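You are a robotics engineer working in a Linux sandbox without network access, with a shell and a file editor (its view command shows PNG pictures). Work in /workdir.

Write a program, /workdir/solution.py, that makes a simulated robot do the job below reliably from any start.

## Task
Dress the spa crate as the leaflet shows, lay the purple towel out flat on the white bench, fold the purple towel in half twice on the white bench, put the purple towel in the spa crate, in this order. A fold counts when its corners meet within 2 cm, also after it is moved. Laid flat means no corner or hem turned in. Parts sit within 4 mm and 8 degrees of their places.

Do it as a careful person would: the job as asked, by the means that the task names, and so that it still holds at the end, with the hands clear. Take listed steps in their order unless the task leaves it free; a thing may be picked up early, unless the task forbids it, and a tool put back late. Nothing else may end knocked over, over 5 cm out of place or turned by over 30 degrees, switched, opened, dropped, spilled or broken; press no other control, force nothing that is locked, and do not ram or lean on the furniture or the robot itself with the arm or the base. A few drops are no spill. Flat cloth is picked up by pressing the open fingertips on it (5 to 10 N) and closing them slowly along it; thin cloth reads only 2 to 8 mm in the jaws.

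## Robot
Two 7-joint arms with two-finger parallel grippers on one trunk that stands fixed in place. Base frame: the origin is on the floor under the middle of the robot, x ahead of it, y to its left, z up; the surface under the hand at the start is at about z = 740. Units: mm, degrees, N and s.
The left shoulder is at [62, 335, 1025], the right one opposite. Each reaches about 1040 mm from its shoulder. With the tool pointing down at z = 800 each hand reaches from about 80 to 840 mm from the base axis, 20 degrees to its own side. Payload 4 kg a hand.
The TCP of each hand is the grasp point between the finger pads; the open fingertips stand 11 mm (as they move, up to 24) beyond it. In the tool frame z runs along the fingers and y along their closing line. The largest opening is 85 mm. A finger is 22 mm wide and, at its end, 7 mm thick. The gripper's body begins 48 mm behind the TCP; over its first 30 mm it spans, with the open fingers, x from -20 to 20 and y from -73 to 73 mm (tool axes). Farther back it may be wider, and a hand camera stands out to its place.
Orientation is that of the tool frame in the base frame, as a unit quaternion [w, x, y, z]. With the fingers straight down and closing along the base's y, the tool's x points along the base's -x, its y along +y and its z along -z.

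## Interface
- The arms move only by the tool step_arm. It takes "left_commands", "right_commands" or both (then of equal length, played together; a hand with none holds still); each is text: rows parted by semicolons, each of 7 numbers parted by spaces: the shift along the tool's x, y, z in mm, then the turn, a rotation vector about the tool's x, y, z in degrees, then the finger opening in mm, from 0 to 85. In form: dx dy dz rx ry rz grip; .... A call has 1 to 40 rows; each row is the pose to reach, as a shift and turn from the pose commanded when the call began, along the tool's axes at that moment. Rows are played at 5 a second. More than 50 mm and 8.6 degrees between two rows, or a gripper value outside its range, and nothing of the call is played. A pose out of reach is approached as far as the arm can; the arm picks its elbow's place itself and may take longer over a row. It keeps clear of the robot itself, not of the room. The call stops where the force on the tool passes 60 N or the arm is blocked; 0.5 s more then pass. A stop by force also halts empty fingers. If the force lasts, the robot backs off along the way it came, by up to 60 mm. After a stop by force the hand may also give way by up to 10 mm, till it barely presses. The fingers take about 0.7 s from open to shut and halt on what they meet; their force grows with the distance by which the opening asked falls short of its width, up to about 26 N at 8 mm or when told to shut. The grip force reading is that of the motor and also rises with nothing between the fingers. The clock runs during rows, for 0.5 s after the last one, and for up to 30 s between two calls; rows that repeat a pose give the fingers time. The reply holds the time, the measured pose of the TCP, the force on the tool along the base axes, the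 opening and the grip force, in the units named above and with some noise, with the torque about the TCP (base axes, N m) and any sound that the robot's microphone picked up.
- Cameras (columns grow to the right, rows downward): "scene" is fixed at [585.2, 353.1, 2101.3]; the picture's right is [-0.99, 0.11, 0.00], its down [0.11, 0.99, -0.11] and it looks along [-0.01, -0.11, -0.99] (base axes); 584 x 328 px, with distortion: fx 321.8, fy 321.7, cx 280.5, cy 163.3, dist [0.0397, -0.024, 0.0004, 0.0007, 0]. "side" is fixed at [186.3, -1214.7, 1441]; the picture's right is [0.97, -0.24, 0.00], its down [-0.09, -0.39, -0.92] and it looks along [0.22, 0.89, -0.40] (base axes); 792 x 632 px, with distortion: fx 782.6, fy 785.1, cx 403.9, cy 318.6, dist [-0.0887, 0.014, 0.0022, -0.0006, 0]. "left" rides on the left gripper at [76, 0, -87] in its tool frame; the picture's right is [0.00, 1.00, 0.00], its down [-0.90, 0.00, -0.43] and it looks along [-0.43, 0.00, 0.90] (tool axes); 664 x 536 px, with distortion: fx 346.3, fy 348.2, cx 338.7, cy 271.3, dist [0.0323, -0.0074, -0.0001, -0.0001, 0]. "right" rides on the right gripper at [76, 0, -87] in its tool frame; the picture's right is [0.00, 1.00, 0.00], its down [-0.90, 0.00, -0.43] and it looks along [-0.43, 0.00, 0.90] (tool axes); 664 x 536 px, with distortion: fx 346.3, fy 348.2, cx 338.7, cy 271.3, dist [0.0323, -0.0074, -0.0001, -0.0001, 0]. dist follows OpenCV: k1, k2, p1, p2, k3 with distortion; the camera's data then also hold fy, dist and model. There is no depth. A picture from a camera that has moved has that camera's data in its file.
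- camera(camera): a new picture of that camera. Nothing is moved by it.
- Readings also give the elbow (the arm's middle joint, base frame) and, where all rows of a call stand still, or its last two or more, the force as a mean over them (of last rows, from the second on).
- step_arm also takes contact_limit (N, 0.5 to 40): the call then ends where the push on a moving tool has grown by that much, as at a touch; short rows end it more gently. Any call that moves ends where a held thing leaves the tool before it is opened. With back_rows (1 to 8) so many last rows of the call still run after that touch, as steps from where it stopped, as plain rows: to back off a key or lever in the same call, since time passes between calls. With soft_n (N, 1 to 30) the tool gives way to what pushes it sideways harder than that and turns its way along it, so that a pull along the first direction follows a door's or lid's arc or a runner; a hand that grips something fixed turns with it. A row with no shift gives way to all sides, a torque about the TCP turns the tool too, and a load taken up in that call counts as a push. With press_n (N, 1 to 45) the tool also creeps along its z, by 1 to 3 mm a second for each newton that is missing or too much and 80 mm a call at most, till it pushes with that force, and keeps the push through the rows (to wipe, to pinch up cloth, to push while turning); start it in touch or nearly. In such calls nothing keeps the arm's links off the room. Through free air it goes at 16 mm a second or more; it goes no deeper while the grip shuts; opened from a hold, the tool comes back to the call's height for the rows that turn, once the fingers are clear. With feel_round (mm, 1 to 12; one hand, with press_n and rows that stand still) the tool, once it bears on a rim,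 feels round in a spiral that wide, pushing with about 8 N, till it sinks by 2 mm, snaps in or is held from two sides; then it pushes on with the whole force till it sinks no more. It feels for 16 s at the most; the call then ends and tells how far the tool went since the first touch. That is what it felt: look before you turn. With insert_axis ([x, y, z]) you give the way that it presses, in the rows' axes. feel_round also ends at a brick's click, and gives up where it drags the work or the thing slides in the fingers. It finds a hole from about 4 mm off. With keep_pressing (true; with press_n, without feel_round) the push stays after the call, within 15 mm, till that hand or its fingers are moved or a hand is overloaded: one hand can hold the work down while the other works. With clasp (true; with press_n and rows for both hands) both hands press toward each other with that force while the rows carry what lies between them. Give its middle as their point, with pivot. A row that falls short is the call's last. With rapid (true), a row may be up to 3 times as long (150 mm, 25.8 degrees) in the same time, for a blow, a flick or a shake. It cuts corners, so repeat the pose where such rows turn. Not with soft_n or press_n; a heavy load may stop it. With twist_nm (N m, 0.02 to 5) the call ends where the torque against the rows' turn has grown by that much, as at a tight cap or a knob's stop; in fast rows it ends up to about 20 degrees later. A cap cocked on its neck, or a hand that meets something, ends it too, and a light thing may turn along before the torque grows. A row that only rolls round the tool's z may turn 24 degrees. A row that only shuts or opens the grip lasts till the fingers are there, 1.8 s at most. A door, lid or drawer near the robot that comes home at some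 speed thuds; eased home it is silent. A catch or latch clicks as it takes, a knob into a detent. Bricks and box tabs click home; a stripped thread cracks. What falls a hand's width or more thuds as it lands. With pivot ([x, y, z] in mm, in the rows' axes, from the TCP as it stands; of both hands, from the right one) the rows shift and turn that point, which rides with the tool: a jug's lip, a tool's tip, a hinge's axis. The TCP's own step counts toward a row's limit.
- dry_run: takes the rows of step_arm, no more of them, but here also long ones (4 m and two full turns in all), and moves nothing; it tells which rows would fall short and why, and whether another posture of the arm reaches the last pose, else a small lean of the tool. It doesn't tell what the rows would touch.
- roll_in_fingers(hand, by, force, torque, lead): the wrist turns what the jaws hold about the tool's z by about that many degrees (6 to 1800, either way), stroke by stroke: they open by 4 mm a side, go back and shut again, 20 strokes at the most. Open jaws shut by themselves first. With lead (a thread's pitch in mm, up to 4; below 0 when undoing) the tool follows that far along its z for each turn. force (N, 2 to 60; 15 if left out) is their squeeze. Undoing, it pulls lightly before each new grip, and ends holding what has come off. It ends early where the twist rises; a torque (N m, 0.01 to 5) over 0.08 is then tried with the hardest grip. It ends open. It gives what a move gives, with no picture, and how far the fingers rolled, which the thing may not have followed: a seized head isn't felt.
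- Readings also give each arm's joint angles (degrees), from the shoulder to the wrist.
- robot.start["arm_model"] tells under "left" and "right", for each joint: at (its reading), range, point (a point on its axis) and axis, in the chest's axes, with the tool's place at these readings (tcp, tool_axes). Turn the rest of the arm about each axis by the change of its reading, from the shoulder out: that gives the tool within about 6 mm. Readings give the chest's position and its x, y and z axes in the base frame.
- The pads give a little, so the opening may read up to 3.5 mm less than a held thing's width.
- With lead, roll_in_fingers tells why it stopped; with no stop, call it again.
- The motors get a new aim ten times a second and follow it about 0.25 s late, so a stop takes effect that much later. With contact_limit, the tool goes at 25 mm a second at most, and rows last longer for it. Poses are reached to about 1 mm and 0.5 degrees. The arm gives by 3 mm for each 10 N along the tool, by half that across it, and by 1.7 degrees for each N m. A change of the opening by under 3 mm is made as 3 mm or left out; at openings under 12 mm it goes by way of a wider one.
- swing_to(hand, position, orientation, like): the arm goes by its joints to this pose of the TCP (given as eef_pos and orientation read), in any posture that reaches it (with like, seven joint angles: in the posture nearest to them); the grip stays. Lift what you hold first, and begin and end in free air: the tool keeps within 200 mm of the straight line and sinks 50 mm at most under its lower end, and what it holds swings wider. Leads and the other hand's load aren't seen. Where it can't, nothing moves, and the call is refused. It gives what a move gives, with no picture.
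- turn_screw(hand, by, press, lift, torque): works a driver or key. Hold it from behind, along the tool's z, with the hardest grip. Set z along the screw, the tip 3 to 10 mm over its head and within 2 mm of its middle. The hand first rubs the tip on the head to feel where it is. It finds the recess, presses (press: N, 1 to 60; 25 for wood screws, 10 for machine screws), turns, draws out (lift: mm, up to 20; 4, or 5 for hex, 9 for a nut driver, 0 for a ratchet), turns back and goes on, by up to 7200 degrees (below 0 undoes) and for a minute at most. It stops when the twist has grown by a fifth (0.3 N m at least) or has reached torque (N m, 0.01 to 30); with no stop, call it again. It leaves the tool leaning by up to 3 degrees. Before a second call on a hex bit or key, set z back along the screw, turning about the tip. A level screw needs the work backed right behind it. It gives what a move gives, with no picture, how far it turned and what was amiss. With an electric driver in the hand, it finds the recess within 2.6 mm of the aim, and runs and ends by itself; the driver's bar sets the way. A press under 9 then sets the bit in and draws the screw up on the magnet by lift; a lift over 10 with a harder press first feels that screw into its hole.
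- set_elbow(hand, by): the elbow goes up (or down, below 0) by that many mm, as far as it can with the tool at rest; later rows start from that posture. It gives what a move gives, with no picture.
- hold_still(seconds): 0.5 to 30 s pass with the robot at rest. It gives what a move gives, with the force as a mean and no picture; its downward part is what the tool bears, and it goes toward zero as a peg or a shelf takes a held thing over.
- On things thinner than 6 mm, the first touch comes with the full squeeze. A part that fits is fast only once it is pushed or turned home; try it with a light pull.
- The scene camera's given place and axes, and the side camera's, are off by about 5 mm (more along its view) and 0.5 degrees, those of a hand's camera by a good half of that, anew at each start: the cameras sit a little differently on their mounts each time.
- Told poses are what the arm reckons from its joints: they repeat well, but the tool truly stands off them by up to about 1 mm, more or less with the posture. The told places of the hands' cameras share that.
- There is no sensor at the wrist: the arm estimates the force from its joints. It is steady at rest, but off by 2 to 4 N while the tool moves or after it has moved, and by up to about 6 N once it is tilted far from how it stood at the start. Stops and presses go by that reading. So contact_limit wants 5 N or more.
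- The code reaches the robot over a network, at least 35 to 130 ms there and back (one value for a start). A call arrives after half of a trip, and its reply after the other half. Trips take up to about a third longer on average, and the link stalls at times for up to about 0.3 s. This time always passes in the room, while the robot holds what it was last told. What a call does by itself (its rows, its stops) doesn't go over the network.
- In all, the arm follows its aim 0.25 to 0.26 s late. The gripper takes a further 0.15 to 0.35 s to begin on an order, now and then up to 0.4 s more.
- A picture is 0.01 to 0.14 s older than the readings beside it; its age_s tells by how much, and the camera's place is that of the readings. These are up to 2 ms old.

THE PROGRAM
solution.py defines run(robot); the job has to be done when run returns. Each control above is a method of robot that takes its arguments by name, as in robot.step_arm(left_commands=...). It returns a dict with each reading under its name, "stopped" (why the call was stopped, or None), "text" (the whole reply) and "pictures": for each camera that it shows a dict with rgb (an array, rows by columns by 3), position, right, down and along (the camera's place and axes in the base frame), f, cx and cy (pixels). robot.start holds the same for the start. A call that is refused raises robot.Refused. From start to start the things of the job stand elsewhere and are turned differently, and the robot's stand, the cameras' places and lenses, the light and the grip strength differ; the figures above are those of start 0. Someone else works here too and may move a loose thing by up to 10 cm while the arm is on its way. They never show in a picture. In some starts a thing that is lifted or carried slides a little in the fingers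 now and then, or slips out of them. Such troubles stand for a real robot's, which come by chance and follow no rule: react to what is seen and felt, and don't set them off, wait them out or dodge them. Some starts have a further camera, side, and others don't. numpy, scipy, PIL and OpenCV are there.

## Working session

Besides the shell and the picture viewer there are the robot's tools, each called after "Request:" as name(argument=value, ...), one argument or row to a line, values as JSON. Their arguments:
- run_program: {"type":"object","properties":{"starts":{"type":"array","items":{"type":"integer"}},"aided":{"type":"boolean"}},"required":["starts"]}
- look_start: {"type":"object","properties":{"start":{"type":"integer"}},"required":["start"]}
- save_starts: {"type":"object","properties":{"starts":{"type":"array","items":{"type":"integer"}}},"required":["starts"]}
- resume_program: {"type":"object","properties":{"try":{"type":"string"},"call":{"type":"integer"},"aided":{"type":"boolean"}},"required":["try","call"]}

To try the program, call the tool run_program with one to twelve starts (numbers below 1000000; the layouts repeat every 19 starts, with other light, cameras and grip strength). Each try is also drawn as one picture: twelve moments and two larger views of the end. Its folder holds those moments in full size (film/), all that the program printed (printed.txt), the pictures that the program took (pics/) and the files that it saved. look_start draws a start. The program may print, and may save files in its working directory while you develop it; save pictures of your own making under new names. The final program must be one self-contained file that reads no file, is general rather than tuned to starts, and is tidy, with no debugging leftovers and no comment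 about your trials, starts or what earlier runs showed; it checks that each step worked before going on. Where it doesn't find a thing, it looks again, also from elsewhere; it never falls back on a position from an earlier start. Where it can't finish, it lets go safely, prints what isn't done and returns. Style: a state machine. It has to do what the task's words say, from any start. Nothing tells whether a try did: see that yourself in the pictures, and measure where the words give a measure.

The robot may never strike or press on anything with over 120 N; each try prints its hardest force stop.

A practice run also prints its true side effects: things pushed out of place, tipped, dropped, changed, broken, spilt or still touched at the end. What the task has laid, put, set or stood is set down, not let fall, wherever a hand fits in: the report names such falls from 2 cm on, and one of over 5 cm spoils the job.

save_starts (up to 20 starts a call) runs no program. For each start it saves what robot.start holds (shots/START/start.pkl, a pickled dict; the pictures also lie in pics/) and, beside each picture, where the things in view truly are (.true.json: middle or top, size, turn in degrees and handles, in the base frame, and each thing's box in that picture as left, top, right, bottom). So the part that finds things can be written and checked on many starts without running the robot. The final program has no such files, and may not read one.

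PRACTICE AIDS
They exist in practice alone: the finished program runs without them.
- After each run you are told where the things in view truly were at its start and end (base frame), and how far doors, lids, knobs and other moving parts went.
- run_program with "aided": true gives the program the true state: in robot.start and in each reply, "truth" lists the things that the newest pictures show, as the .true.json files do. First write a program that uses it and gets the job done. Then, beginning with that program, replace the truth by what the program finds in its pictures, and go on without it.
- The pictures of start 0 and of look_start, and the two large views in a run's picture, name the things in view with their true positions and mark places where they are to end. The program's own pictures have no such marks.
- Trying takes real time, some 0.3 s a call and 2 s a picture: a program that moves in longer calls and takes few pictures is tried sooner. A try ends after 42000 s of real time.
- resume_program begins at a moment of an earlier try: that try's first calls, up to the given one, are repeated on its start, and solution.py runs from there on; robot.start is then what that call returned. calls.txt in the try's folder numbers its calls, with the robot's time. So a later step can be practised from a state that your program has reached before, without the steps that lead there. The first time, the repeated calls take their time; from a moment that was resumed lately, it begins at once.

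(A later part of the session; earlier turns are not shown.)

```bash
cd /workdir; cat src/b_view.py src/e_plan.py; cat tools/common.py tools/lk.py tools/lg; cat work/u1.py work/u2.py
```

```text
# ---------------------------------------------------------------- pictures

COLOURS = {
    "purple": lambda red, blue: (blue > 0.27) & (red > 0) & (red < blue),
    "pink": lambda red, blue: (red > 0.14) & (red < 0.6) & (blue > -0.08) & (blue < 0.22),
    "wood": lambda red, blue: (red > 0.08) & (red < 0.6) & (blue < -0.2) & (blue > -0.62),
    "teak": lambda red, blue: (red > 0.185) & (red < 0.6) & (blue < -0.17) & (blue > -0.62),
    "white": lambda red, blue: np.hypot(red, blue) < 0.12,
    "yellow": lambda red, blue: ndimage.binary_dilation((blue < -0.6) & (red > -0.1) & (red < 0.33), iterations=10,
                                                        mask=(blue < -0.27) & (red > -0.1) & (red < -0.36 * blue)),
    "orange": lambda red, blue: (blue < -0.62) & (red > 0.38),
    "red": lambda red, blue: (red > 0.85) & (blue > -0.3) & (blue < 0.6),
    "green": lambda red, blue: (red < -0.25) & (blue < -0.15),
    "blue": lambda red, blue: (red < -0.2) & (blue > 0.15),
}


class View:
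    """One picture with its camera; a hand's camera comes with the correction of its mount and the fingers' place."""

    def __init__(self, picture, mount=Pose(), tool=None, opening=85.0):
        self.rgb = np.ascontiguousarray(picture["rgb"], np.uint8)
        axes = np.array([picture["right"], picture["down"], picture["along"]], float).T
        self.told = Pose(picture["position"], Rotation.from_matrix(axes).as_matrix())
        self.pose = self.told @ mount
        self.tool, self.opening = tool, opening
        self.focal = np.array([picture["f"], picture.get("fy", picture["f"])], float)
        self.centre = np.array([picture["cx"], picture["cy"]], float)
        self.dist = np.array(picture.get("dist", np.zeros(5)), float)
        self.size = np.array(self.rgb.shape[1::-1])

    def distort(self, xy):
        k1, k2, p1, p2, k3 = self.dist
        x, y = xy[..., 0], xy[..., 1]
        r2 = np.minimum(x * x + y * y, 3.0)
        gain = 1 + r2 * (k1 + r2 * (k2 + r2 * k3))
        return np.stack([x * gain + 2 * p1 * x * y + p2 * (r2 + 2 * x * x),
                         y * gain + p1 * (r2 + 2 * y * y) + 2 * p2 * x * y], -1)

    def project(self, points, pose=None):
        local = (pose or self.pose).inv().apply(points)
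        xy = np.clip(local[..., :2] / np.maximum(local[..., 2:], 1.0), -20, 20)
        return self.distort(xy) * self.focal + self.centre

    def rays(self, pixels):
        seen = (np.asarray(pixels, float) - self.centre) / self.focal
        xy = seen.copy()
        for _ in range(6):
            xy += seen - self.distort(xy)
        return unit(np.concatenate([xy, np.ones_like(xy[..., :1])], -1) @ self.pose.R.T)

    def on_plane(self, pixels, z):
        rays = self.rays(pixels)
        return self.pose.p + rays * ((z - self.pose.p[2]) / np.minimum(rays[..., 2], -1e-3))[..., None]

    def pixel_size(self, point):
        """What a pixel measures at the point, in mm."""
        return max((point - self.pose.p) @ self.pose.R[:, 2], 30.0) / self.focal[0]

    def cover(self, points, margin=0):
        """The pixels that the convex hull of the points covers."""
        canvas = np.zeros(self.rgb.shape[:2], np.uint8)
        hull = cv2.convexHull(np.round(self.project(points)).astype(np.int32))
        cv2.fillConvexPoly(canvas, hull, 1)
        if margin >= 1:
            cv2.polylines(canvas, [hull], True, 1, int(2 * margin))
        return canvas > 0

    @cached_property
    def hidden(self):
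        """The pixels that the camera's own fingers take, and the picture's border."""
        mask = np.ones(self.rgb.shape[:2], bool)
        mask[3:-3, 3:-3] = False
        tip, half = tip_reach(self.opening), self.opening / 2
        for side in (1, -1) if self.tool else ():
            finger = box_corners((-12, half, tip - 40), (12, half + 14, tip + 1))
            links = np.vstack([box_corners((-18, half - 1, tip - 52), (18, half + 26, tip - 38)),
                               box_corners((-21, 8, -85), (21, 70, -78))])
            for points in (finger, links):
                mask |= self.cover(self.tool.apply(points * [1, side, 1]), 3)
        return mask

    @cached_property
    def tones(self):
        """Redness and blueness (log ratios to green, against the white bench) and log brightness."""
        level = np.log(cv2.GaussianBlur(self.rgb.astype(np.float32), (0, 0), 0.7) + 4)
        red, blue = level[..., 0] - level[..., 1], level[..., 2] - level[..., 1]
        pale = (np.hypot(red - 0.17, blue + 0.16) < 0.11) & (self.rgb[..., 1] > 110)
        white = (np.median(red[pale]), np.median(blue[pale])) if pale.mean() > 0.05 else (0.17, -0.16)
        return {"red": red - white[0], "blue": blue - white[1], "light": level[..., 1]}

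    def mask(self, colour):
        return COLOURS[colour](self.tones["red"], self.tones["blue"]) & (self.rgb.max(-1) > 14)

    def steps(self, pixels, normals, reach, covered, tones=None):
        """Looks along each normal for the steepest step (a rise of the tone named): where it is, if there is one."""
        steps = np.arange(-reach - 2, reach + 2.1, 0.5)
        probes = pixels[:, None] + steps[:, None] * normals[:, None]
        probes = probes + np.array([-1.5, 0, 1.5])[:, None, None, None] * (normals[:, ::-1] * [1, -1])[:, None]

        def profile(image, order=1):
            return ndimage.gaussian_filter1d(sample(image, probes).mean(0), 1.3, order=order) * 2

        if tones is None:
            slope = norm(np.dstack([profile(self.rgb[..., k]) for k in range(3)])) / (profile(self.rgb[..., 1], 0) + 60)
        else:
            slope = sum(profile(self.tones[tone]) * (tones == tone)[:, None] for tone in set(tones))
        peak = slope[:, 3:-3].argmax(1) + 3
        before, top, after = (slope[np.arange(len(peak)), peak + k] for k in (-1, 0, 1))
        offset = steps[peak] + 0.25 * (before - after) / np.minimum(before - 2 * top + after, -1e-6)
        found = pixels + offset[:, None] * normals
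        good = (top > 0.025) & (top >= before) & (top >= after)
        return found, good & (sample(covered, pixels, 1) < 0.1) & (sample(covered, found, 1) < 0.1)


def sample(image, pixels, outside=0.0):
    return ndimage.map_coordinates(image.astype(np.float32, copy=False), np.moveaxis(pixels, -1, 0)[::-1],
                                   order=1, cval=outside)


def largest(mask):
    labels, _ = ndimage.label(mask)
    return labels == np.bincount(labels[mask]).argmax() if mask.any() else mask


class Grid:
    """A top view of part of the bench: rows run along x, columns along y."""

    def __init__(self, low, high, cell):
        self.low, self.cell = np.array(low, float), cell
        self.xy = np.stack(np.meshgrid(*[np.arange(a, b, cell) for a, b in zip(low, high)], indexing="ij"), -1)

    def draw(self, view, image, z, outside=0.0):
        return sample(image, view.project(np.dstack([self.xy, np.full(self.xy.shape[:2], z)])), outside)

    def index(self, xy):
        return (np.asarray(xy)[..., :2] - self.low) / self.cell

    def place(self, index):
        return self.low + np.asarray(index) * self.cell


def locate(views, marks, yaws, cell=5.0):
    """Where on the bench a pattern of marks (colour, weight, points) fits the views best: its pose and its score."""
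    grid = Grid((0, -650), (1200, 900), cell)
    layers = {}
    for colour, _, points in marks:
        for z in set(points[:, 2]) - {z for c, z in layers if c == colour}:
            seen = [grid.draw(v, np.where(v.hidden, 0, v.mask(colour) - 0.25), BENCH_Z + z) for v in views]
            layers[colour, z] = np.clip(np.sum(seen, 0), 0, 0.75) / 0.75
    rim = int(260 / cell)
    rows, columns = np.array(grid.xy.shape[:2]) - 2 * rim
    best = (-np.inf, None)
    for yaw in yaws:
        score = np.zeros((rows, columns), np.float32)
        for colour, weight, points in marks:
            for (i, j), z in zip(np.round(points @ turn(UP, yaw)[:2].T / cell).astype(int) + rim, points[:, 2]):
                score += weight / len(points) * layers[colour, z][i:i + rows, j:j + columns]
        score = cv2.GaussianBlur(score, (0, 0), 1.0)
        if score.max() > best[0]:
            index = np.array(np.unravel_index(score.argmax(), score.shape)) + rim
            best = (score.max(), Pose(at(grid.place(index), BENCH_Z), turn(UP, yaw)))
    return best[1], best[0]


def fit(residuals, sigmas, scales=(8, 4, 2, 1, 1, 1)):
    """Robust least squares for numbers expected within their sigmas of zero: the numbers and the cost left."""
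    sigmas = np.asarray(sigmas, float)
    x, probes = np.zeros(len(sigmas)), np.vstack([np.zeros(len(sigmas)), 0.05 * np.eye(len(sigmas))])
    for scale in scales:
        r = residuals(x + probes)
        slopes, weights = (r[1:] - r[0]) / 0.05, 1 / (1 + (r[0] / scale) ** 2)
        x = x - np.linalg.solve(slopes * weights @ slopes.T + np.diag(sigmas ** -2.0),
                                slopes @ (weights * r[0]) + x / sigmas ** 2)
    return x, np.log1p(residuals(x[None])[0] ** 2).sum() + ((x / sigmas) ** 2).sum()


def lattice(xs, ys, z):
    return np.array(list(product(xs, ys, [z])), float)


# ---------------------------------------------------------------- what stands where

CLEAR_Z = BENCH_Z + 130


class Solid:
    """A box, or a cylinder about its z."""

    def __init__(self, pose, half, round_=False):
        self.pose, self.half, self.round = pose, np.asarray(half, float), round_

    @staticmethod
    def span(frame, low, high):
        return Solid(frame @ Pose(np.add(low, high) / 2), np.subtract(high, low) / 2)

    def distance(self, points):
        local = np.abs((points - self.pose.p) @ self.pose.R)
        if self.round:
            local = np.stack([np.hypot(local[..., 0], local[..., 1]), local[..., 2]], -1)
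        over = local - self.half[-local.shape[-1]:]
        return norm(np.maximum(over, 0)) + np.minimum(over.max(-1), 0)

    def corners(self):
        return self.pose.apply(box_corners(-self.half, self.half))


BENCH = Solid.span(Pose(), (198, -400, 0), (978, 780, BENCH_Z))
SURROUNDINGS = [Solid.span(Pose(), (980, -2000, 0), (2000, 2000, 3000)),
                Solid.span(Pose(), (-1000, 790, 0), (2000, 2000, 3000)),
                Solid.span(Pose(), (-1000, -2000, 0), (2000, -590, 1150)),
                Solid.span(Pose(), (-200, -430, 0), (150, 430, 1500))]


def part_solids(part, pose):
    if part is BOW:
        return [Solid.span(pose, (-39, -12, -19), (39, 14, 32)), Solid.span(pose, (-8, -5, -35), (8, 8, 0))]
    if part is BOTTLE:
        return [Solid(pose @ Pose((0, 0, -10)), (20, 20, 45), True), Solid(pose, (13, 13, 55), True)]
    return [Solid(pose, part.half, part.round)]


class Scene:
    """What has been found so far."""

    def __init__(self):
        self.crate = self.board = self.leaflet = self.towel = None
        self.loose, self.seated = {}, {}

    def place_of(self, part):
        return self.crate @ self.seated[part] if part in self.seated else self.loose.get(part)

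    def things(self, without=None):
        """The solids on the bench."""
        solids = [self.towel] if self.towel else []
        if self.leaflet:
            solids.append(Solid(self.leaflet @ Pose(on_leaflet([(0, 150)])[0], turn((1, 0, 0), 57.5)), (220, 160, 10)))
        if self.board:
            solids += [Solid.span(self.board, (-70, -115, 0), (70, 115, BOARD_TOP)),
                       Solid.span(self.board, (-17, -90, 0), (17, -79, 26))]
        if self.crate:
            (x, y), spans = CRATE_HALF, []
            spans += [((-x, -y, 0), (x, y, FLOOR)), ((-x, -y, 0), (INSERT_EDGE, y, INSERT_TOP))]
            spans += [((u, -y, 0), (u + WALL, y, RIM)) for u in (-x, x - WALL)]
            spans += [((-x, v, 0), (x, v + WALL, RIM)) for v in (-y, y - WALL)]
            solids += [Solid.span(self.crate, *span) for span in spans]
        for part in PARTS:
            if part is not without and self.place_of(part):
                solids += part_solids(part, self.place_of(part))
        return solids

    def solids(self, without=None):
        return [BENCH, *SURROUNDINGS, *self.things(without)]


FINGER_BALLS = 14


def hand_balls(opening):
    """Balls that fill the hand, the fingers' first: their middles in the tool's frame, and their radii."""
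    half, tip = np.asarray(opening) / 2, tip_reach(np.asarray(opening))
    finger = [(x, half + 4, tip - 3.5, 4) for x in (-7.5, 0, 7.5)]
    finger += [(x, half + r, tip - back, r) for x in (-5, 5) for back, r in ((16, 6.5), (30, 8))]
    sides = [(0, half + 13, tip - 48, 17), (0, 44 + half / 5, -65, 24), (0, 22, -68, 22), (81, 12, -97, 30)]
    balls = [(x, side * y, z, r) for group in (finger, sides) for x, y, z, r in group for side in (1, -1)]
    balls += [(0, 0, -68, 22), (50, 0, -125, 28)] + [(0, 0, z, 50) for z in range(-120, -330, -50)]
    return (np.stack([np.stack(np.broadcast_arrays(x, y, z, half)[:3], -1) for x, y, z, _ in balls], -2),
            np.array([ball[3] for ball in balls]))


def clearance(tools, opening, solids, first=0):
    """How far the hand keeps from the solids, up to 40 mm."""
    middles, radii = hand_balls(opening)
    points, room = tools.apply(middles)[..., first:, :], np.full(tools.p.shape[:-1], 40.0)
    for solid in solids:
        if room.size and solid.distance(tools.p).min() < 420:
            room = np.minimum(room, (solid.distance(points) - radii[first:]).min(-1))
    return room


# ---------------------------------------------------------------- choosing grasps and views

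class Grasps:
    """The ways to take a part as it rests: tool poses in the part's frame, the widths taken and each one's worth."""

    def __init__(self, part, pose):
        up = pose.R[2]
        if part is BOW:
            sides, leans, lifts = (90, -90), np.arange(-130.0, 131, 5), (9,)
        else:
            sides = bearing(up) + np.arange(0.0, 360, 15) if part.round else np.arange(0.0, 360, 90)
            leans, lifts = np.arange(-127.5, 128, 7.5), (0,) if up[2] > 0.7 else (0, 6, 12)
        side, lean, hold, lift = np.array(list(product(sides, leans, part.holds, lifts))).T
        tool = Pose(hold[:, None] * UP + lift[:, None] * up, tool_axes(side, lean))
        width = 2 * (np.full(len(side), part.half[0]) if part.round else np.abs(tool.R[:, :, 1]) @ part.half)
        on_pad = tool.inv().apply(np.arange(-part.half[2], part.hull[:, 2].max(), 1.0)[:, None] * UP)
        depth = tip_reach(width)[:, None] - on_pad[..., 2]
        bearing_length = ((np.abs(on_pad[..., 0]) < 10) & (depth > 2) & (depth < 36)).sum(1)
        worth = np.minimum(bearing_length, 26) - 0.2 * hold
        if part is BOW:
            worth = 20 - np.minimum(0.4 * np.abs(np.abs(lean) - 25), 8)
        keep = (np.abs(tool.R[:, :, 1] @ up) < 0.32) & (tool.R[:, :, 2] @ up < -0.42) & (bearing_length >= 11)
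        keep &= clearance(tool, width, part_solids(part, Pose()), FINGER_BALLS + 2) > 0
        ways = list(zip(tool.p[keep], tool.R[keep], width[keep], worth[keep], np.abs(lean[keep]) < (38 if part is BOW else 61)))
        if abs(up[2]) < 0.3 and part in (JAR, CANDLE, SOAP):
            for end, roll in product((UP, -UP), np.arange(-30.0, 31, 10)):
                down = -turn(UP, roll) @ unit(up * [1, 1, 0])
                ways.append((-6 * down, np.stack([np.cross(end, down), end, down], -1), 2 * part.half[2], 5, False))
        places, axes, self.width, self.worth, self.seats = map(np.array, zip(*ways))
        self.tool = Pose(places, axes)

    def merits(self, arm, poses, solids, wanted, gaps):
        """For each pose of the part and each grasp wanted: how well the arm does it, and with what opening."""
        merit = np.full((len(poses.p), len(self.width)), -np.inf)
        opening = np.zeros(merit.shape)
        row, column = np.nonzero(np.broadcast_to(wanted, merit.shape))
        tools = poses[row] @ self.tool[column]
        ease = np.minimum(arm.ease(tools), arm.ease(tools.moved(130 * UP)) + 5)
        row, column, tools, ease = row[ease > 3], column[ease > 3], tools[ease > 3], ease[ease > 3]
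        shut = clearance(tools, self.width[column], solids)
        base = 9 * np.sqrt(np.minimum(ease, 35)) - 0.15 * angle_between(tools.R[..., 2], -UP)
        for gap in gaps:
            width = np.minimum(self.width[column] + gap, 85)
            room = np.minimum(shut, clearance(tools, width, solids))
            value = np.where(room > 1, base + 10 * np.sqrt(np.clip(room, 0, 9)) + 3 * np.sqrt(gap), -np.inf)
            better = value > merit[row, column]
            merit[row[better], column[better]], opening[row[better], column[better]] = value[better], width[better]
        return merit, opening


@dataclass
class Transfer:
    """One way to carry a part: to its seat (goal in the crate's frame) or to a free place (goal in the base frame)."""
    merit: float
    hand: str
    grasp: Pose
    width: float
    take_opening: float
    leave_opening: float
    goal: Pose
    to_seat: bool


TAKE_GAPS, LEAVE_GAPS = (8, 15, 28), (7, 14)


def best_transfers(arms, scene, part, pose, goals, frame=None):
    """For each hand the best transfer of the part to one of the goals, which lie in the frame if one is given."""
    grasps, solids = Grasps(part, pose), scene.solids(part)
    for hand, arm in arms.items():
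        wanted = grasps.seats if frame else True
        take, take_opening = (x[0] for x in grasps.merits(arm, Pose.stack([pose]), solids, wanted, TAKE_GAPS))
        leave, leave_opening = grasps.merits(arm, (frame or Pose()) @ goals, solids, take > -np.inf, LEAVE_GAPS)
        total = take + leave + grasps.worth
        for k in range(len(total)) if total.size else ():
            g = total[k].argmax()
            if total[k, g] > -np.inf:
                yield k, Transfer(total[k, g], hand, grasps.tool[g], grasps.width[g], take_opening[g],
                                  leave_opening[k, g], goals[k], frame is not None)


def seats_of(part):
    spins = (0.0,) if part is BOW else np.arange(0.0, 360, 30 if part.round else 180)
    return part.seat() @ Pose(R=turn(UP, spins))


def plan_seating(arms, scene, part, pose):
    transfers = [t for _, t in best_transfers(arms, scene, part, pose, seats_of(part), scene.crate)]
    return max(transfers, key=lambda t: t.merit + 8 * (t.hand == "right"), default=None)


def plan_staging(arms, scene, part, pose):
    """A transfer to a free place on the bench, turned so that the part can be taken to its seat from there."""
    up, things = pose.R[2], scene.things(part)
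    if part is BOW:
        rest_up, height = np.array([0, np.sin(np.radians(80)), np.cos(np.radians(80))]), 13.0
    else:
        k = np.abs(up).argmax()
        rest_up = unit(up * [1, 1, 0]) if part.round and k < 2 else np.sign(up) * np.eye(3)[k]
        height = part.half[k]
    axes = pose.R @ turn(np.cross(rest_up, up), angle_between(rest_up, up))
    spots = lattice(np.arange(300.0, 860, 35), np.arange(-300.0, 450, 35), BENCH_Z + height)
    room = np.min([solid.distance(spots - (height - 4) * UP) for solid in things], axis=0)
    chosen = []
    for k in np.argsort(0.05 * norm(spots - pose.p) - np.minimum(room, 100)):
        if room[k] > min(norm(part.half) + 12, room.max() - 1) and all(norm(spots[k] - spot) > 65 for spot in chosen):
            chosen.append(spots[k])
    spots = np.array(chosen)
    stages = Pose(np.repeat(spots, 12, 0), np.tile(turn(UP, np.arange(0.0, 360, 30)) @ axes, (len(spots), 1, 1)))
    grasps, solids, onward = Grasps(part, stages[0]), scene.solids(part), np.full(len(stages.p), -np.inf)
    for arm in arms.values():
        leave = grasps.merits(arm, scene.crate @ seats_of(part), solids, grasps.seats, LEAVE_GAPS)[0].max(0)
        leave += grasps.worth
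        wanted = (leave > -np.inf) & (leave >= np.sort(leave)[-30:][0])
        onward = np.maximum(onward, (grasps.merits(arm, stages, solids, wanted, TAKE_GAPS[-1:])[0] + leave).max(1))
    best = np.argsort(-onward)[:40]
    transfers = [replace(t, merit=min(t.merit, onward[best[k]]) + 0.1 * (t.merit + onward[best[k]] - 400))
                 for k, t in best_transfers(arms, scene, part, pose, stages[best]) if onward[best[k]] > -np.inf]
    return max(transfers, key=lambda t: t.merit + 8 * (t.hand == "right"), default=None)


def tilted(side, lean, toward):
    """Fingers down with the camera on one side, then the fingertips swung toward any side."""
    return turn(np.cross(heading(toward), UP), lean) @ tool_axes(side)


def plan_view(arm, scene, target, distance, slant, near, unlike=(), unlike_rolls=(), low=CLEAR_Z):
    """A pose that shows the target above the fingers from about that slant, and from other sides than given."""
    side, lean, toward = np.array(list(product(np.arange(0.0, 360, 20), (0, 12, 24, 36, 48), np.arange(0.0, 360, 30)))).T
    axes = tilted(side, lean, toward)
    gaze = axes @ (-0.19, 0, 0.982)
    tools = Pose(target - distance * gaze - axes @ (76, 0, -87), axes)
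    floor = Solid.span(Pose(), (0, -1000, 0), (1000, 1000, low))
    merit = np.minimum(arm.ease(tools), 22) + 3 * np.minimum(clearance(tools, 85, [floor, *scene.solids()]), 15)
    merit -= 0.6 * np.abs(angle_between(gaze, -UP) - slant) + 0.015 * norm(tools.p - near.p)
    merit -= 0.04 * angle_between(axes[:, :, 0], near.R[:, 0]) + 0.05 * np.abs(axes[:, 2, 1]) * 90
    for eye in unlike:
        merit += 30 * np.minimum(np.abs(np.cross(gaze, unit(target - eye))[:, 2]) / 0.3, 1)
    for other in unlike_rolls:
        merit += 0.3 * np.minimum(angle_between(axes[:, :, 0], other.R[:, 0]), 100)
    return tools[np.where(arm.ease(tools) > 8, merit, merit - 100).argmax()]
import pickle, json, glob, sys, os, time
sys.path.insert(0,'/workdir/tools')
from mont import mont
for _f in sorted(glob.glob('/workdir/src/[a-w]_*.py')):
    exec(compile(open(_f).read(), _f, 'exec'))
def load(png,opening=85.,mount=Pose()):
    d=json.load(open(png[:-4]+'.json')); d['rgb']=cv2.imread(png)[...,::-1]
    v=View(d,mount,None,opening); v.name=png
    if png[:-4].endswith(('left','right')):
        a=np.radians(25.5); Rc=np.array([[0,1,0],[-np.cos(a),0,-np.sin(a)],[-np.sin(a),0,np.cos(a)]]).T
        v.tool=v.told@Pose([76,0,-87],Rc).inv()
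    return v
def truth(s):
    T={}
    for f in glob.glob(f'/workdir/shots/{s%19}/pics/*.true.json')+glob.glob(f'/workdir/shots/{s%19+19}/pics/*.true.json'):
        for th in json.load(open(f))['things']: T.setdefault(th['name']+('_top' if 'top' in th else ''),th)
    return T
def body(t):
    x = heading(t['yaw']); a = np.radians(t['tilt'])
    z = np.cos(a) * UP + np.sin(a) * heading(t['yaw'] - 90)
    return Pose(t['centre'], np.stack([x, np.cross(z, x), z], -1))
def flat(t): return Pose(at(t['centre'],740),turn(UP,t['yaw']))
def bgr(v): return v.rgb[...,::-1].copy()
np.set_printoptions(suppress=True,linewidth=170,precision=2)

if os.path.exists('/workdir/work/a.png'): os.remove('/workdir/work/a.png')

def looks(run):
    d=glob.glob(f'/workdir/runs/{run}')[0]; L=json.load(open(d+'/looks.json'))
    F=[f for f in sorted(glob.glob(d+'/pics/*.png'),key=lambda f:int(os.path.basename(f).split('_')[0])) if not os.path.basename(f).startswith('000')]
    return {l['n']:(l,f) for l,f in zip(L,F)}
_LK={}
def look(run,n):
    if run not in _LK: _LK[run]=looks(run)
    l,f=_LK[run][n]; v=load(f,l['opening'],Pose(*l['mount'])); v.truth=l['truth']; v.n=n; v.camera=l['camera']; return v
def label(im,text):
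    cv2.putText(im,text,(5,22),0,0.7,(0,255,255),2); return im
#!/usr/bin/env python3
"""lk.py cols scale run:n,n,n ..."""
exec(open('/workdir/tools/common.py').read())
ims=[]
for a in sys.argv[3:]:
    run,ns=a.split(':')
    for n in ns.split(','):
        v=look(run,int(n)); ims.append(label(bgr(v),run.split('start')[1]+' #'+n))
cv2.imwrite('/workdir/work/a.png',mont(ims,int(sys.argv[1]),float(sys.argv[2])))
#!/bin/bash
# lg run starts... : compact logs
r=$1; shift
for s in "$@"; do echo == $s; grep -v -E '^    (crate|pose|follow)|^start' /workdir/runs/${r}_start$s/log.txt | sed -E "s/np.float64//g; s/array//g; s/line [0-9]+, in //g; s/real=[0-9]+//; s/['\"]//g; s/\.([],) ])/\1/g; s/ +/ /g" | grep -v -E "${SKIP:-^zzz}" | cut -c1-${W:-190}; done
exec(open('/workdir/tools/common.py').read())
def draw(o,views,z=743.,G=Grid((150,230),(850,830),1.5)):
    im=np.zeros(G.xy.shape[:2]+(3,),np.float32); n=np.zeros(G.xy.shape[:2]+(1,))
    for v in views[-1:]:
        im=np.dstack([G.draw(v,v.rgb[...,k],z) for k in (2,1,0)])
    im=np.ascontiguousarray(im.astype(np.uint8))
    P=lambda p:tuple(int(round(c)) for c in G.index(p)[::-1])
    if o.area:
        for p in o.rim[::2]: cv2.circle(im,P(p),0,(0,255,255),1)
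        for t in o.tips:
            for a in t.arms: cv2.line(im,P(t.place),P(t.place+30*a),(0,255,0),1)
            cv2.putText(im,'%.0f/%.0f'%(t.angle,t.blunt),P(t.place-12*t.inward),0,0.4,(0,0,0),1)
        pair,d=o.long_edge()
        if pair: cv2.line(im,P(pair[0].place),P(pair[1].place),(0,0,255),1)
        cv2.putText(im,'a%.3f w%d f%d d%.1f'%(o.area/LONG/SHORT,o.whole,o.is_flat(),d),(3,im.shape[0]-6),0,0.5,(255,255,255),1)
    return im
if __name__=='__main__':
  ims=[]
  for f in ['009_start13/pics/006_left','009_start13/pics/044_right','009_start13/pics/072_left','009_start13/pics/089_left','009_start13/pics/100_left']+[g[5:-4] for s in (0,3,6,8,15) for g in sorted(glob.glob('runs/009_start%d/pics/0[4-9]*_left.png'%s))[-1:]]:
    v=load('runs/'+f+'.png'); t=time.time(); o=Outline([v]); print(f,time.time()-t)
    ims.append(draw(o,[v]))
  cv2.imwrite('work/a.png',mont(ims,4,1))
exec(open('/workdir/tools/common.py').read())
st=pickle.load(open('shots/0/start.pkl','rb')); chest=np.array(st['chest position'])
arms={h:Arm(st['arm_model'][h],chest) for h in HANDS}
def scene_of(s):
    T=truth(s); sc=Scene(); sc.crate=flat(T['spa crate'])
    vs=[load(f) for c in ('scene','left','right','side') for f in glob.glob(f'shots/{s}/pics/000_{c}.png')]
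    lf=[t for k,t in T.items() if 'leaflet' in k and 'centre' in t]
    sc.leaflet=Pose(at(lf[0]['centre'],740),turn(UP,lf[0]['yaw'])) if lf else locate(vs, LEAFLET_MARKS, np.arange(-135.0, -44, 3))[0]
    sc.seated={p:p.seat() for p in PARTS}
    return sc
if __name__=='__main__':
  R=arms['right']
  for s in range(19):
    sc=scene_of(s); t=time.time()
    f=plan_lay(arms,sc,np.array([(0,-235),(229,-100),(229,100),(0,235)])); 
    g=plan_lay(arms,sc,np.array([(-20, -LONG / 2), (252, -LONG / 2), (252, LONG / 2), (-20, LONG / 2)]))
    sol=[*SURROUNDINGS,*sc.things()]
    m=[round(float(carry_pose(arms[h],sol,F.apply((b,sd*sp/2,z)),F.yaw+fl)[1])) for F,sp,D,fls in ((f,470,229,(0,90)),(g,376,252,(-90,90))) for h,sd,fl in zip(HANDS,(1,-1),fls) for b,z in lay_path(D)[[0,4]]]
    pm=[round(float(plan_pinch(arms[h],sol,g.apply((d,sd*187,0)),o*g.R[:,0],38).merit)) for h,sd in zip(HANDS,(1,-1)) for d,o in ((0,-1),(231,1))]
    print(s,sc.leaflet.p[:2],round(float(sc.leaflet.yaw)),f.p[:2],round(float(f.yaw)),g.p[:2],round(float(g.yaw)),m,pm,'%.1f'%(time.time()-t))
```

```bash
cd /workdir; cat old/exp0.py; ls old; ls runs | tr '\n' ' '
```

```text
def tilted(side, lean, toward):
    return turn(np.cross(heading(toward), UP), lean) @ tool_axes(side)
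def tip_pose(p, Rm, w=0):
    """tips at p (lowest edge)"""
    return Pose(np.asarray(p, float) + [0, 0, 11 * abs(Rm[2, 0])] - tip_reach(w) * Rm[:, 2], Rm)
def corners(rig): return np.array(truth_of(rig, 'purple towel')['own_corners'])
def tw(rig, tag):
    t = truth_of(rig, 'purple towel'); log('   towel', tag, np.array(t['own_corners']).astype(int).tolist(), t['lies_open'], t['top_z'])
def pinch2(rig, plan, depth=2.5, height=880):
    rig.play({h: rig.route(h, P.moved([0, 0, 30]), height, grip=w) for h, (P, w) in plan.items()})
    if rig.fell_short:
        for h, (P, w) in plan.items(): go(rig, h, P.moved([0, 0, 30]), height, grip=w)
    rig.play({h: rig.track(h, [P.moved([0, 0, 10]), P.moved([0, 0, 3 - depth])], step=7) + [(P.moved([0, 0, 3 - depth]), w)] * 2 for h, (P, w) in plan.items()})
    brief(rig, 'pressed', *plan)
    rows = {}
    for h, (P, w) in plan.items():
        here = rig.pose(h)
        rows[h] = [(here.moved(-(tip_reach(g) - tip_reach(w)) * P.R[:, 2] + [0, 0, 0.05 * k]), g) for k, g in enumerate([*np.arange(w - 7, 13.9, -7), 0, 0, 0])]
    rig.play(rows)
    brief(rig, 'shut', *plan)
def both(rig, paths, step=25):
    """paths: hand -> list of poses (same count); synchronised"""
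    rows = {h: [] for h in paths}; last = {h: rig.pose(h) for h in paths}
    for k in range(len(next(iter(paths.values())))):
        cnt = max(len(rig.track(h, [paths[h][k]], step=step, start=last[h])) for h in paths)
        for h in paths:
            rows[h] += [(between(last[h], paths[h][k], i / cnt), rig.grip[h]) for i in range(1, cnt + 1)]; last[h] = paths[h][k]
    for h in paths:
        e = min(rig.arms[h].ease(p) for p, g in rows[h])
        if e < 8: log('  low ease', h, e)
    s = rig.play(rows)
    if s: log('  STOP', s, rig.reading['text'][-200:].replace('\n', '|'))
    return s
def stretch(rig, u, near, far):
    for k in range(12):
        d = norm(rig.pose(L).p + 20 * rig.pose(L).R[:, 2] - rig.pose(R).p - 20 * rig.pose(R).R[:, 2])
        pull = (rig.force(R) - rig.force(L)) @ u / 2
        log('  span %.0f pull %.1f' % (d, pull), rig.opening(L), rig.opening(R))
        if k == 0: zero = pull
        if pull - zero > 3 or d > far: break
        rig.play({L: rig.track(L, [rig.pose(L).moved(u * 8)], step=10) * 3})
def cloth_test(rig, n, var):
    HOME_R = Pose([400, -60, 1050], tool_axes(45, 10))
    canon(rig, L, VIEW); canon(rig, R, HOME_R)
    m = ortho(rig, rig.look(L), '0'); tw(rig, 'start')
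    k = corners(rig); d = bisector(m, k[2])
    pinch2(rig, {L: (pinch_pose(rig, L, k[2] + 12 * d, d, 42), 42)}); rig.look(L)
    rig.shift(L, [0, 0, 60], step=20)
    rig.travel(L, tip_pose([390, 440, 1280], tilted(-30, 45, 15)), 0, step=35); brief(rig, 'hang', L); rig.look('side'); tw(rig, 'hang')
    both(rig, {L: [tip_pose([385, 425, 1225], tilted(-35, 40, 15)), tip_pose([440, 480, 1205], tilted(-35, 35, 25)), tip_pose([620, 650, 980], tilted(-45, 15, 30))]}, step=30)
    brief(rig, 'kite', L)
    RV = view_pose([420, 440, 740], 330, 55, 40)
    go(rig, R, RV, 1000); m = ortho(rig, rig.look(R), '1'); tw(rig, 'kite')
    k = corners(rig); d = bisector(m, k[0])
    pinch2(rig, {R: (pinch_pose(rig, R, k[0] + 24 * d, np.cross(UP, d), 35), 35)}); rig.look(R)
    rig.shift(R, [0, 0, 50], step=20); brief(rig, 'up', R)
    u, w = heading(45.), heading(-45.)
    B = np.array([520., 368, 740]); C = B - 145 * u
    def pair(c, span, lr, ll): return {R: [tip_pose(c, tilted(45, lr, 60))], L: [tip_pose(c + span * u, tilted(-45, ll, 30))]}
    both(rig, pair(C + 10 * w + 275 * UP, 430, 35, 25)); rig.look('side'); tw(rig, 'tri')
    stretch(rig, u, 430, 485); rig.look('side'); tw(rig, 'taut')
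    span = norm(rig.pose(L).p + 24 * rig.pose(L).R[:, 2] - rig.pose(R).p - 24 * rig.pose(R).R[:, 2]) - 6
    legs = [pair(C + 10 * w + 215 * UP, span, 35, 25), pair(C - 40 * w + 190 * UP, span, 35, 25), pair(C - 195 * w + 25 * UP, span, 22, 20)]
    both(rig, {h: [g[h][0] for g in legs] for h in HANDS}); brief(rig, 'M', L, R)
    rig.set_grip(R, 40); rig.shift(R, [0, 0, 60])
    RV = view_pose([480, 480, 740], 380, 55, 45)
    go(rig, R, RV, 900); m = ortho(rig, rig.look(R), '2'); tw(rig, 'M')
    k = corners(rig); d = bisector(m, k[1]); c = heading(150.)
    pinch2(rig, {R: (pinch_pose(rig, R, k[1] + 14 * d, c, 42), 42)}); rig.look(R)
    both(rig, {R: [rig.pose(R).moved([0, 0, 50])], L: [rig.pose(L).moved([0, -10, 50])]}); brief(rig, 'up', R, L)
    u = heading(90.); y0 = 350
    def edge(x, z, span, lr, toward=75): return {R: [tip_pose([x, y0, z], tilted(90, lr, toward))], L: [tip_pose([x, y0 + span, z], tilted(-60 if var else -90, 15, 80))]}
    both(rig, edge(520, 1050, 350, 40, 65)); rig.look('side'); tw(rig, 'sheet')
    stretch(rig, u, 350, 405); rig.look('side'); tw(rig, 'taut')
    span = norm(rig.pose(L).p + 24 * rig.pose(L).R[:, 2] - rig.pose(R).p - 24 * rig.pose(R).R[:, 2]) - 4
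    legs = [edge(555, 1030, span, 42, 62), edge(550, 1000, span, 40, 62), edge(500, 975, span, 38, 70), edge(285, 760, span, 15, 90), edge(250, 744, span, 15, 90)]
    both(rig, {h: [g[h][0] for g in legs] for h in HANDS}); brief(rig, 'laid', L, R); rig.look(L); rig.look(R)
    def release(hs, out):
        rig.play({h: [(rig.pose(h), 30)] for h in hs})
        rig.play({h: rig.track(h, [rig.pose(h).moved(out + [0, 0, 4]), rig.pose(h).moved(out + [0, 0, 80])], step=20) for h in hs})
    release(HANDS, np.array([-20., 0, 0]) * var)
    def survey(tag):
        if rig.pose(R).p[1] > 100: go(rig, R, HOME_R, 950)
        go(rig, L, Pose([360, 520, 1130], tool_axes(0, 10)), 900, grip=85)
        m = ortho(rig, rig.look(L), tag); tw(rig, tag); return corners(rig)
    k = survey('3flat')
    if truth_of(rig, 'purple towel')['lies_open'] < 0.85: return
    # first fold: the near edge (2, 1) goes onto the far edge (3, 0)
    a = unit(at(k[0] + k[3] - k[1] - k[2], 0)); b = unit(at(k[2] + k[3] - k[1] - k[0], 0)); s = bearing(b)
    inset = 8 if var else 22
    pr, pl = at(k[1] + inset * a + 22 * b, 740), at(k[2] + inset * a - 22 * b, 740)
    qr, ql = at(k[0] - 12 * a + 22 * b, 740), at(k[3] - 12 * a - 22 * b, 740)
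    RL = tool_axes(s + 180, -12)
    pinch2(rig, {R: (tip_pose(pr, tool_axes(s, 15), 35), 35), L: (tip_pose(pl, RL, 35), 35)}); rig.look(L); rig.look(R)
    path = [(0.05, 25), (0.5, 125), (0.9, 45), (1.0, 9)]
    both(rig, {R: [tip_pose(pr + f * (qr - pr) + z * UP, tool_axes(s, 15 + 18 * min(1, 1.5 * f))) for f, z in path], L: [tip_pose(pl + f * (ql - pl) + z * UP, RL) for f, z in path]}, step=20)
    brief(rig, 'folded', L, R); rig.look(L); rig.look(R); tw(rig, 'held')
    release(HANDS, 15 * a)
    k = survey('4fold')
    if max(norm(k[0] - k[1]), norm(k[2] - k[3])) > 45: return
    b = unit(at(k[2] + k[3] - k[1] - k[0], 0)); a = np.cross(b, UP)
    p = at((k[0] + k[1]) / 2 - 62 * a + inset * b, 740); q = at((k[2] + k[3]) / 2 - 62 * a - 12 * b, 740)
    RL = tool_axes(bearing(a))
    pinch2(rig, {L: (tip_pose(p, RL, 42), 42)}); rig.look(L)
    path = [(0.03, 25, 0), (0.5, 195, 0), (0.9, 60, 25), (1.0, 18, 30)]
    both(rig, {L: [tip_pose(p + f * (q - p) + z * UP, tilted(bearing(a), l, 90)) for f, z, l in path]}, step=20)
    brief(rig, 'folded', L); rig.look(L); tw(rig, 'held')
    release([L], 0 * b)
    survey('5fold')
def run(robot):
    rig = DRig(robot)
    n = layout_of(rig)
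    rig.move(R, rig.pose(R).at_height(1150), Pose([450, -230, 1150], rig.pose(R).R)) if rig.pose(R).p[1] < -350 else None
    if n in (9, 11, 14, 1): bow_test(rig, n)
    else: cloth_test(rig, n, n % 2)
exp0.py
src0
002_start3 003_start0 004_start0 004_start1 004_start2 004_start3 005_start0 005_start10 005_start13 005_start15 005_start3 005_start5 005_start6 005_start8 007_start11 007_start14 007_start3 007_start5 008_start0 008_start11 008_start14 009_start0 009_start1 009_start11 009_start13 009_start14 009_start15 009_start3 009_start6 009_start8 009_start9 010_start0 010_start1 010_start2 010_start3 010_start4 010_start5 011_start10 011_start11 011_start12 011_start13 011_start15 011_start16 011_start18 011_start4 011_start6 011_start7 011_start8 011_start9 012_start13 013_start0 013_start1 013_start11 013_start3 013_start4 013_start8 
```

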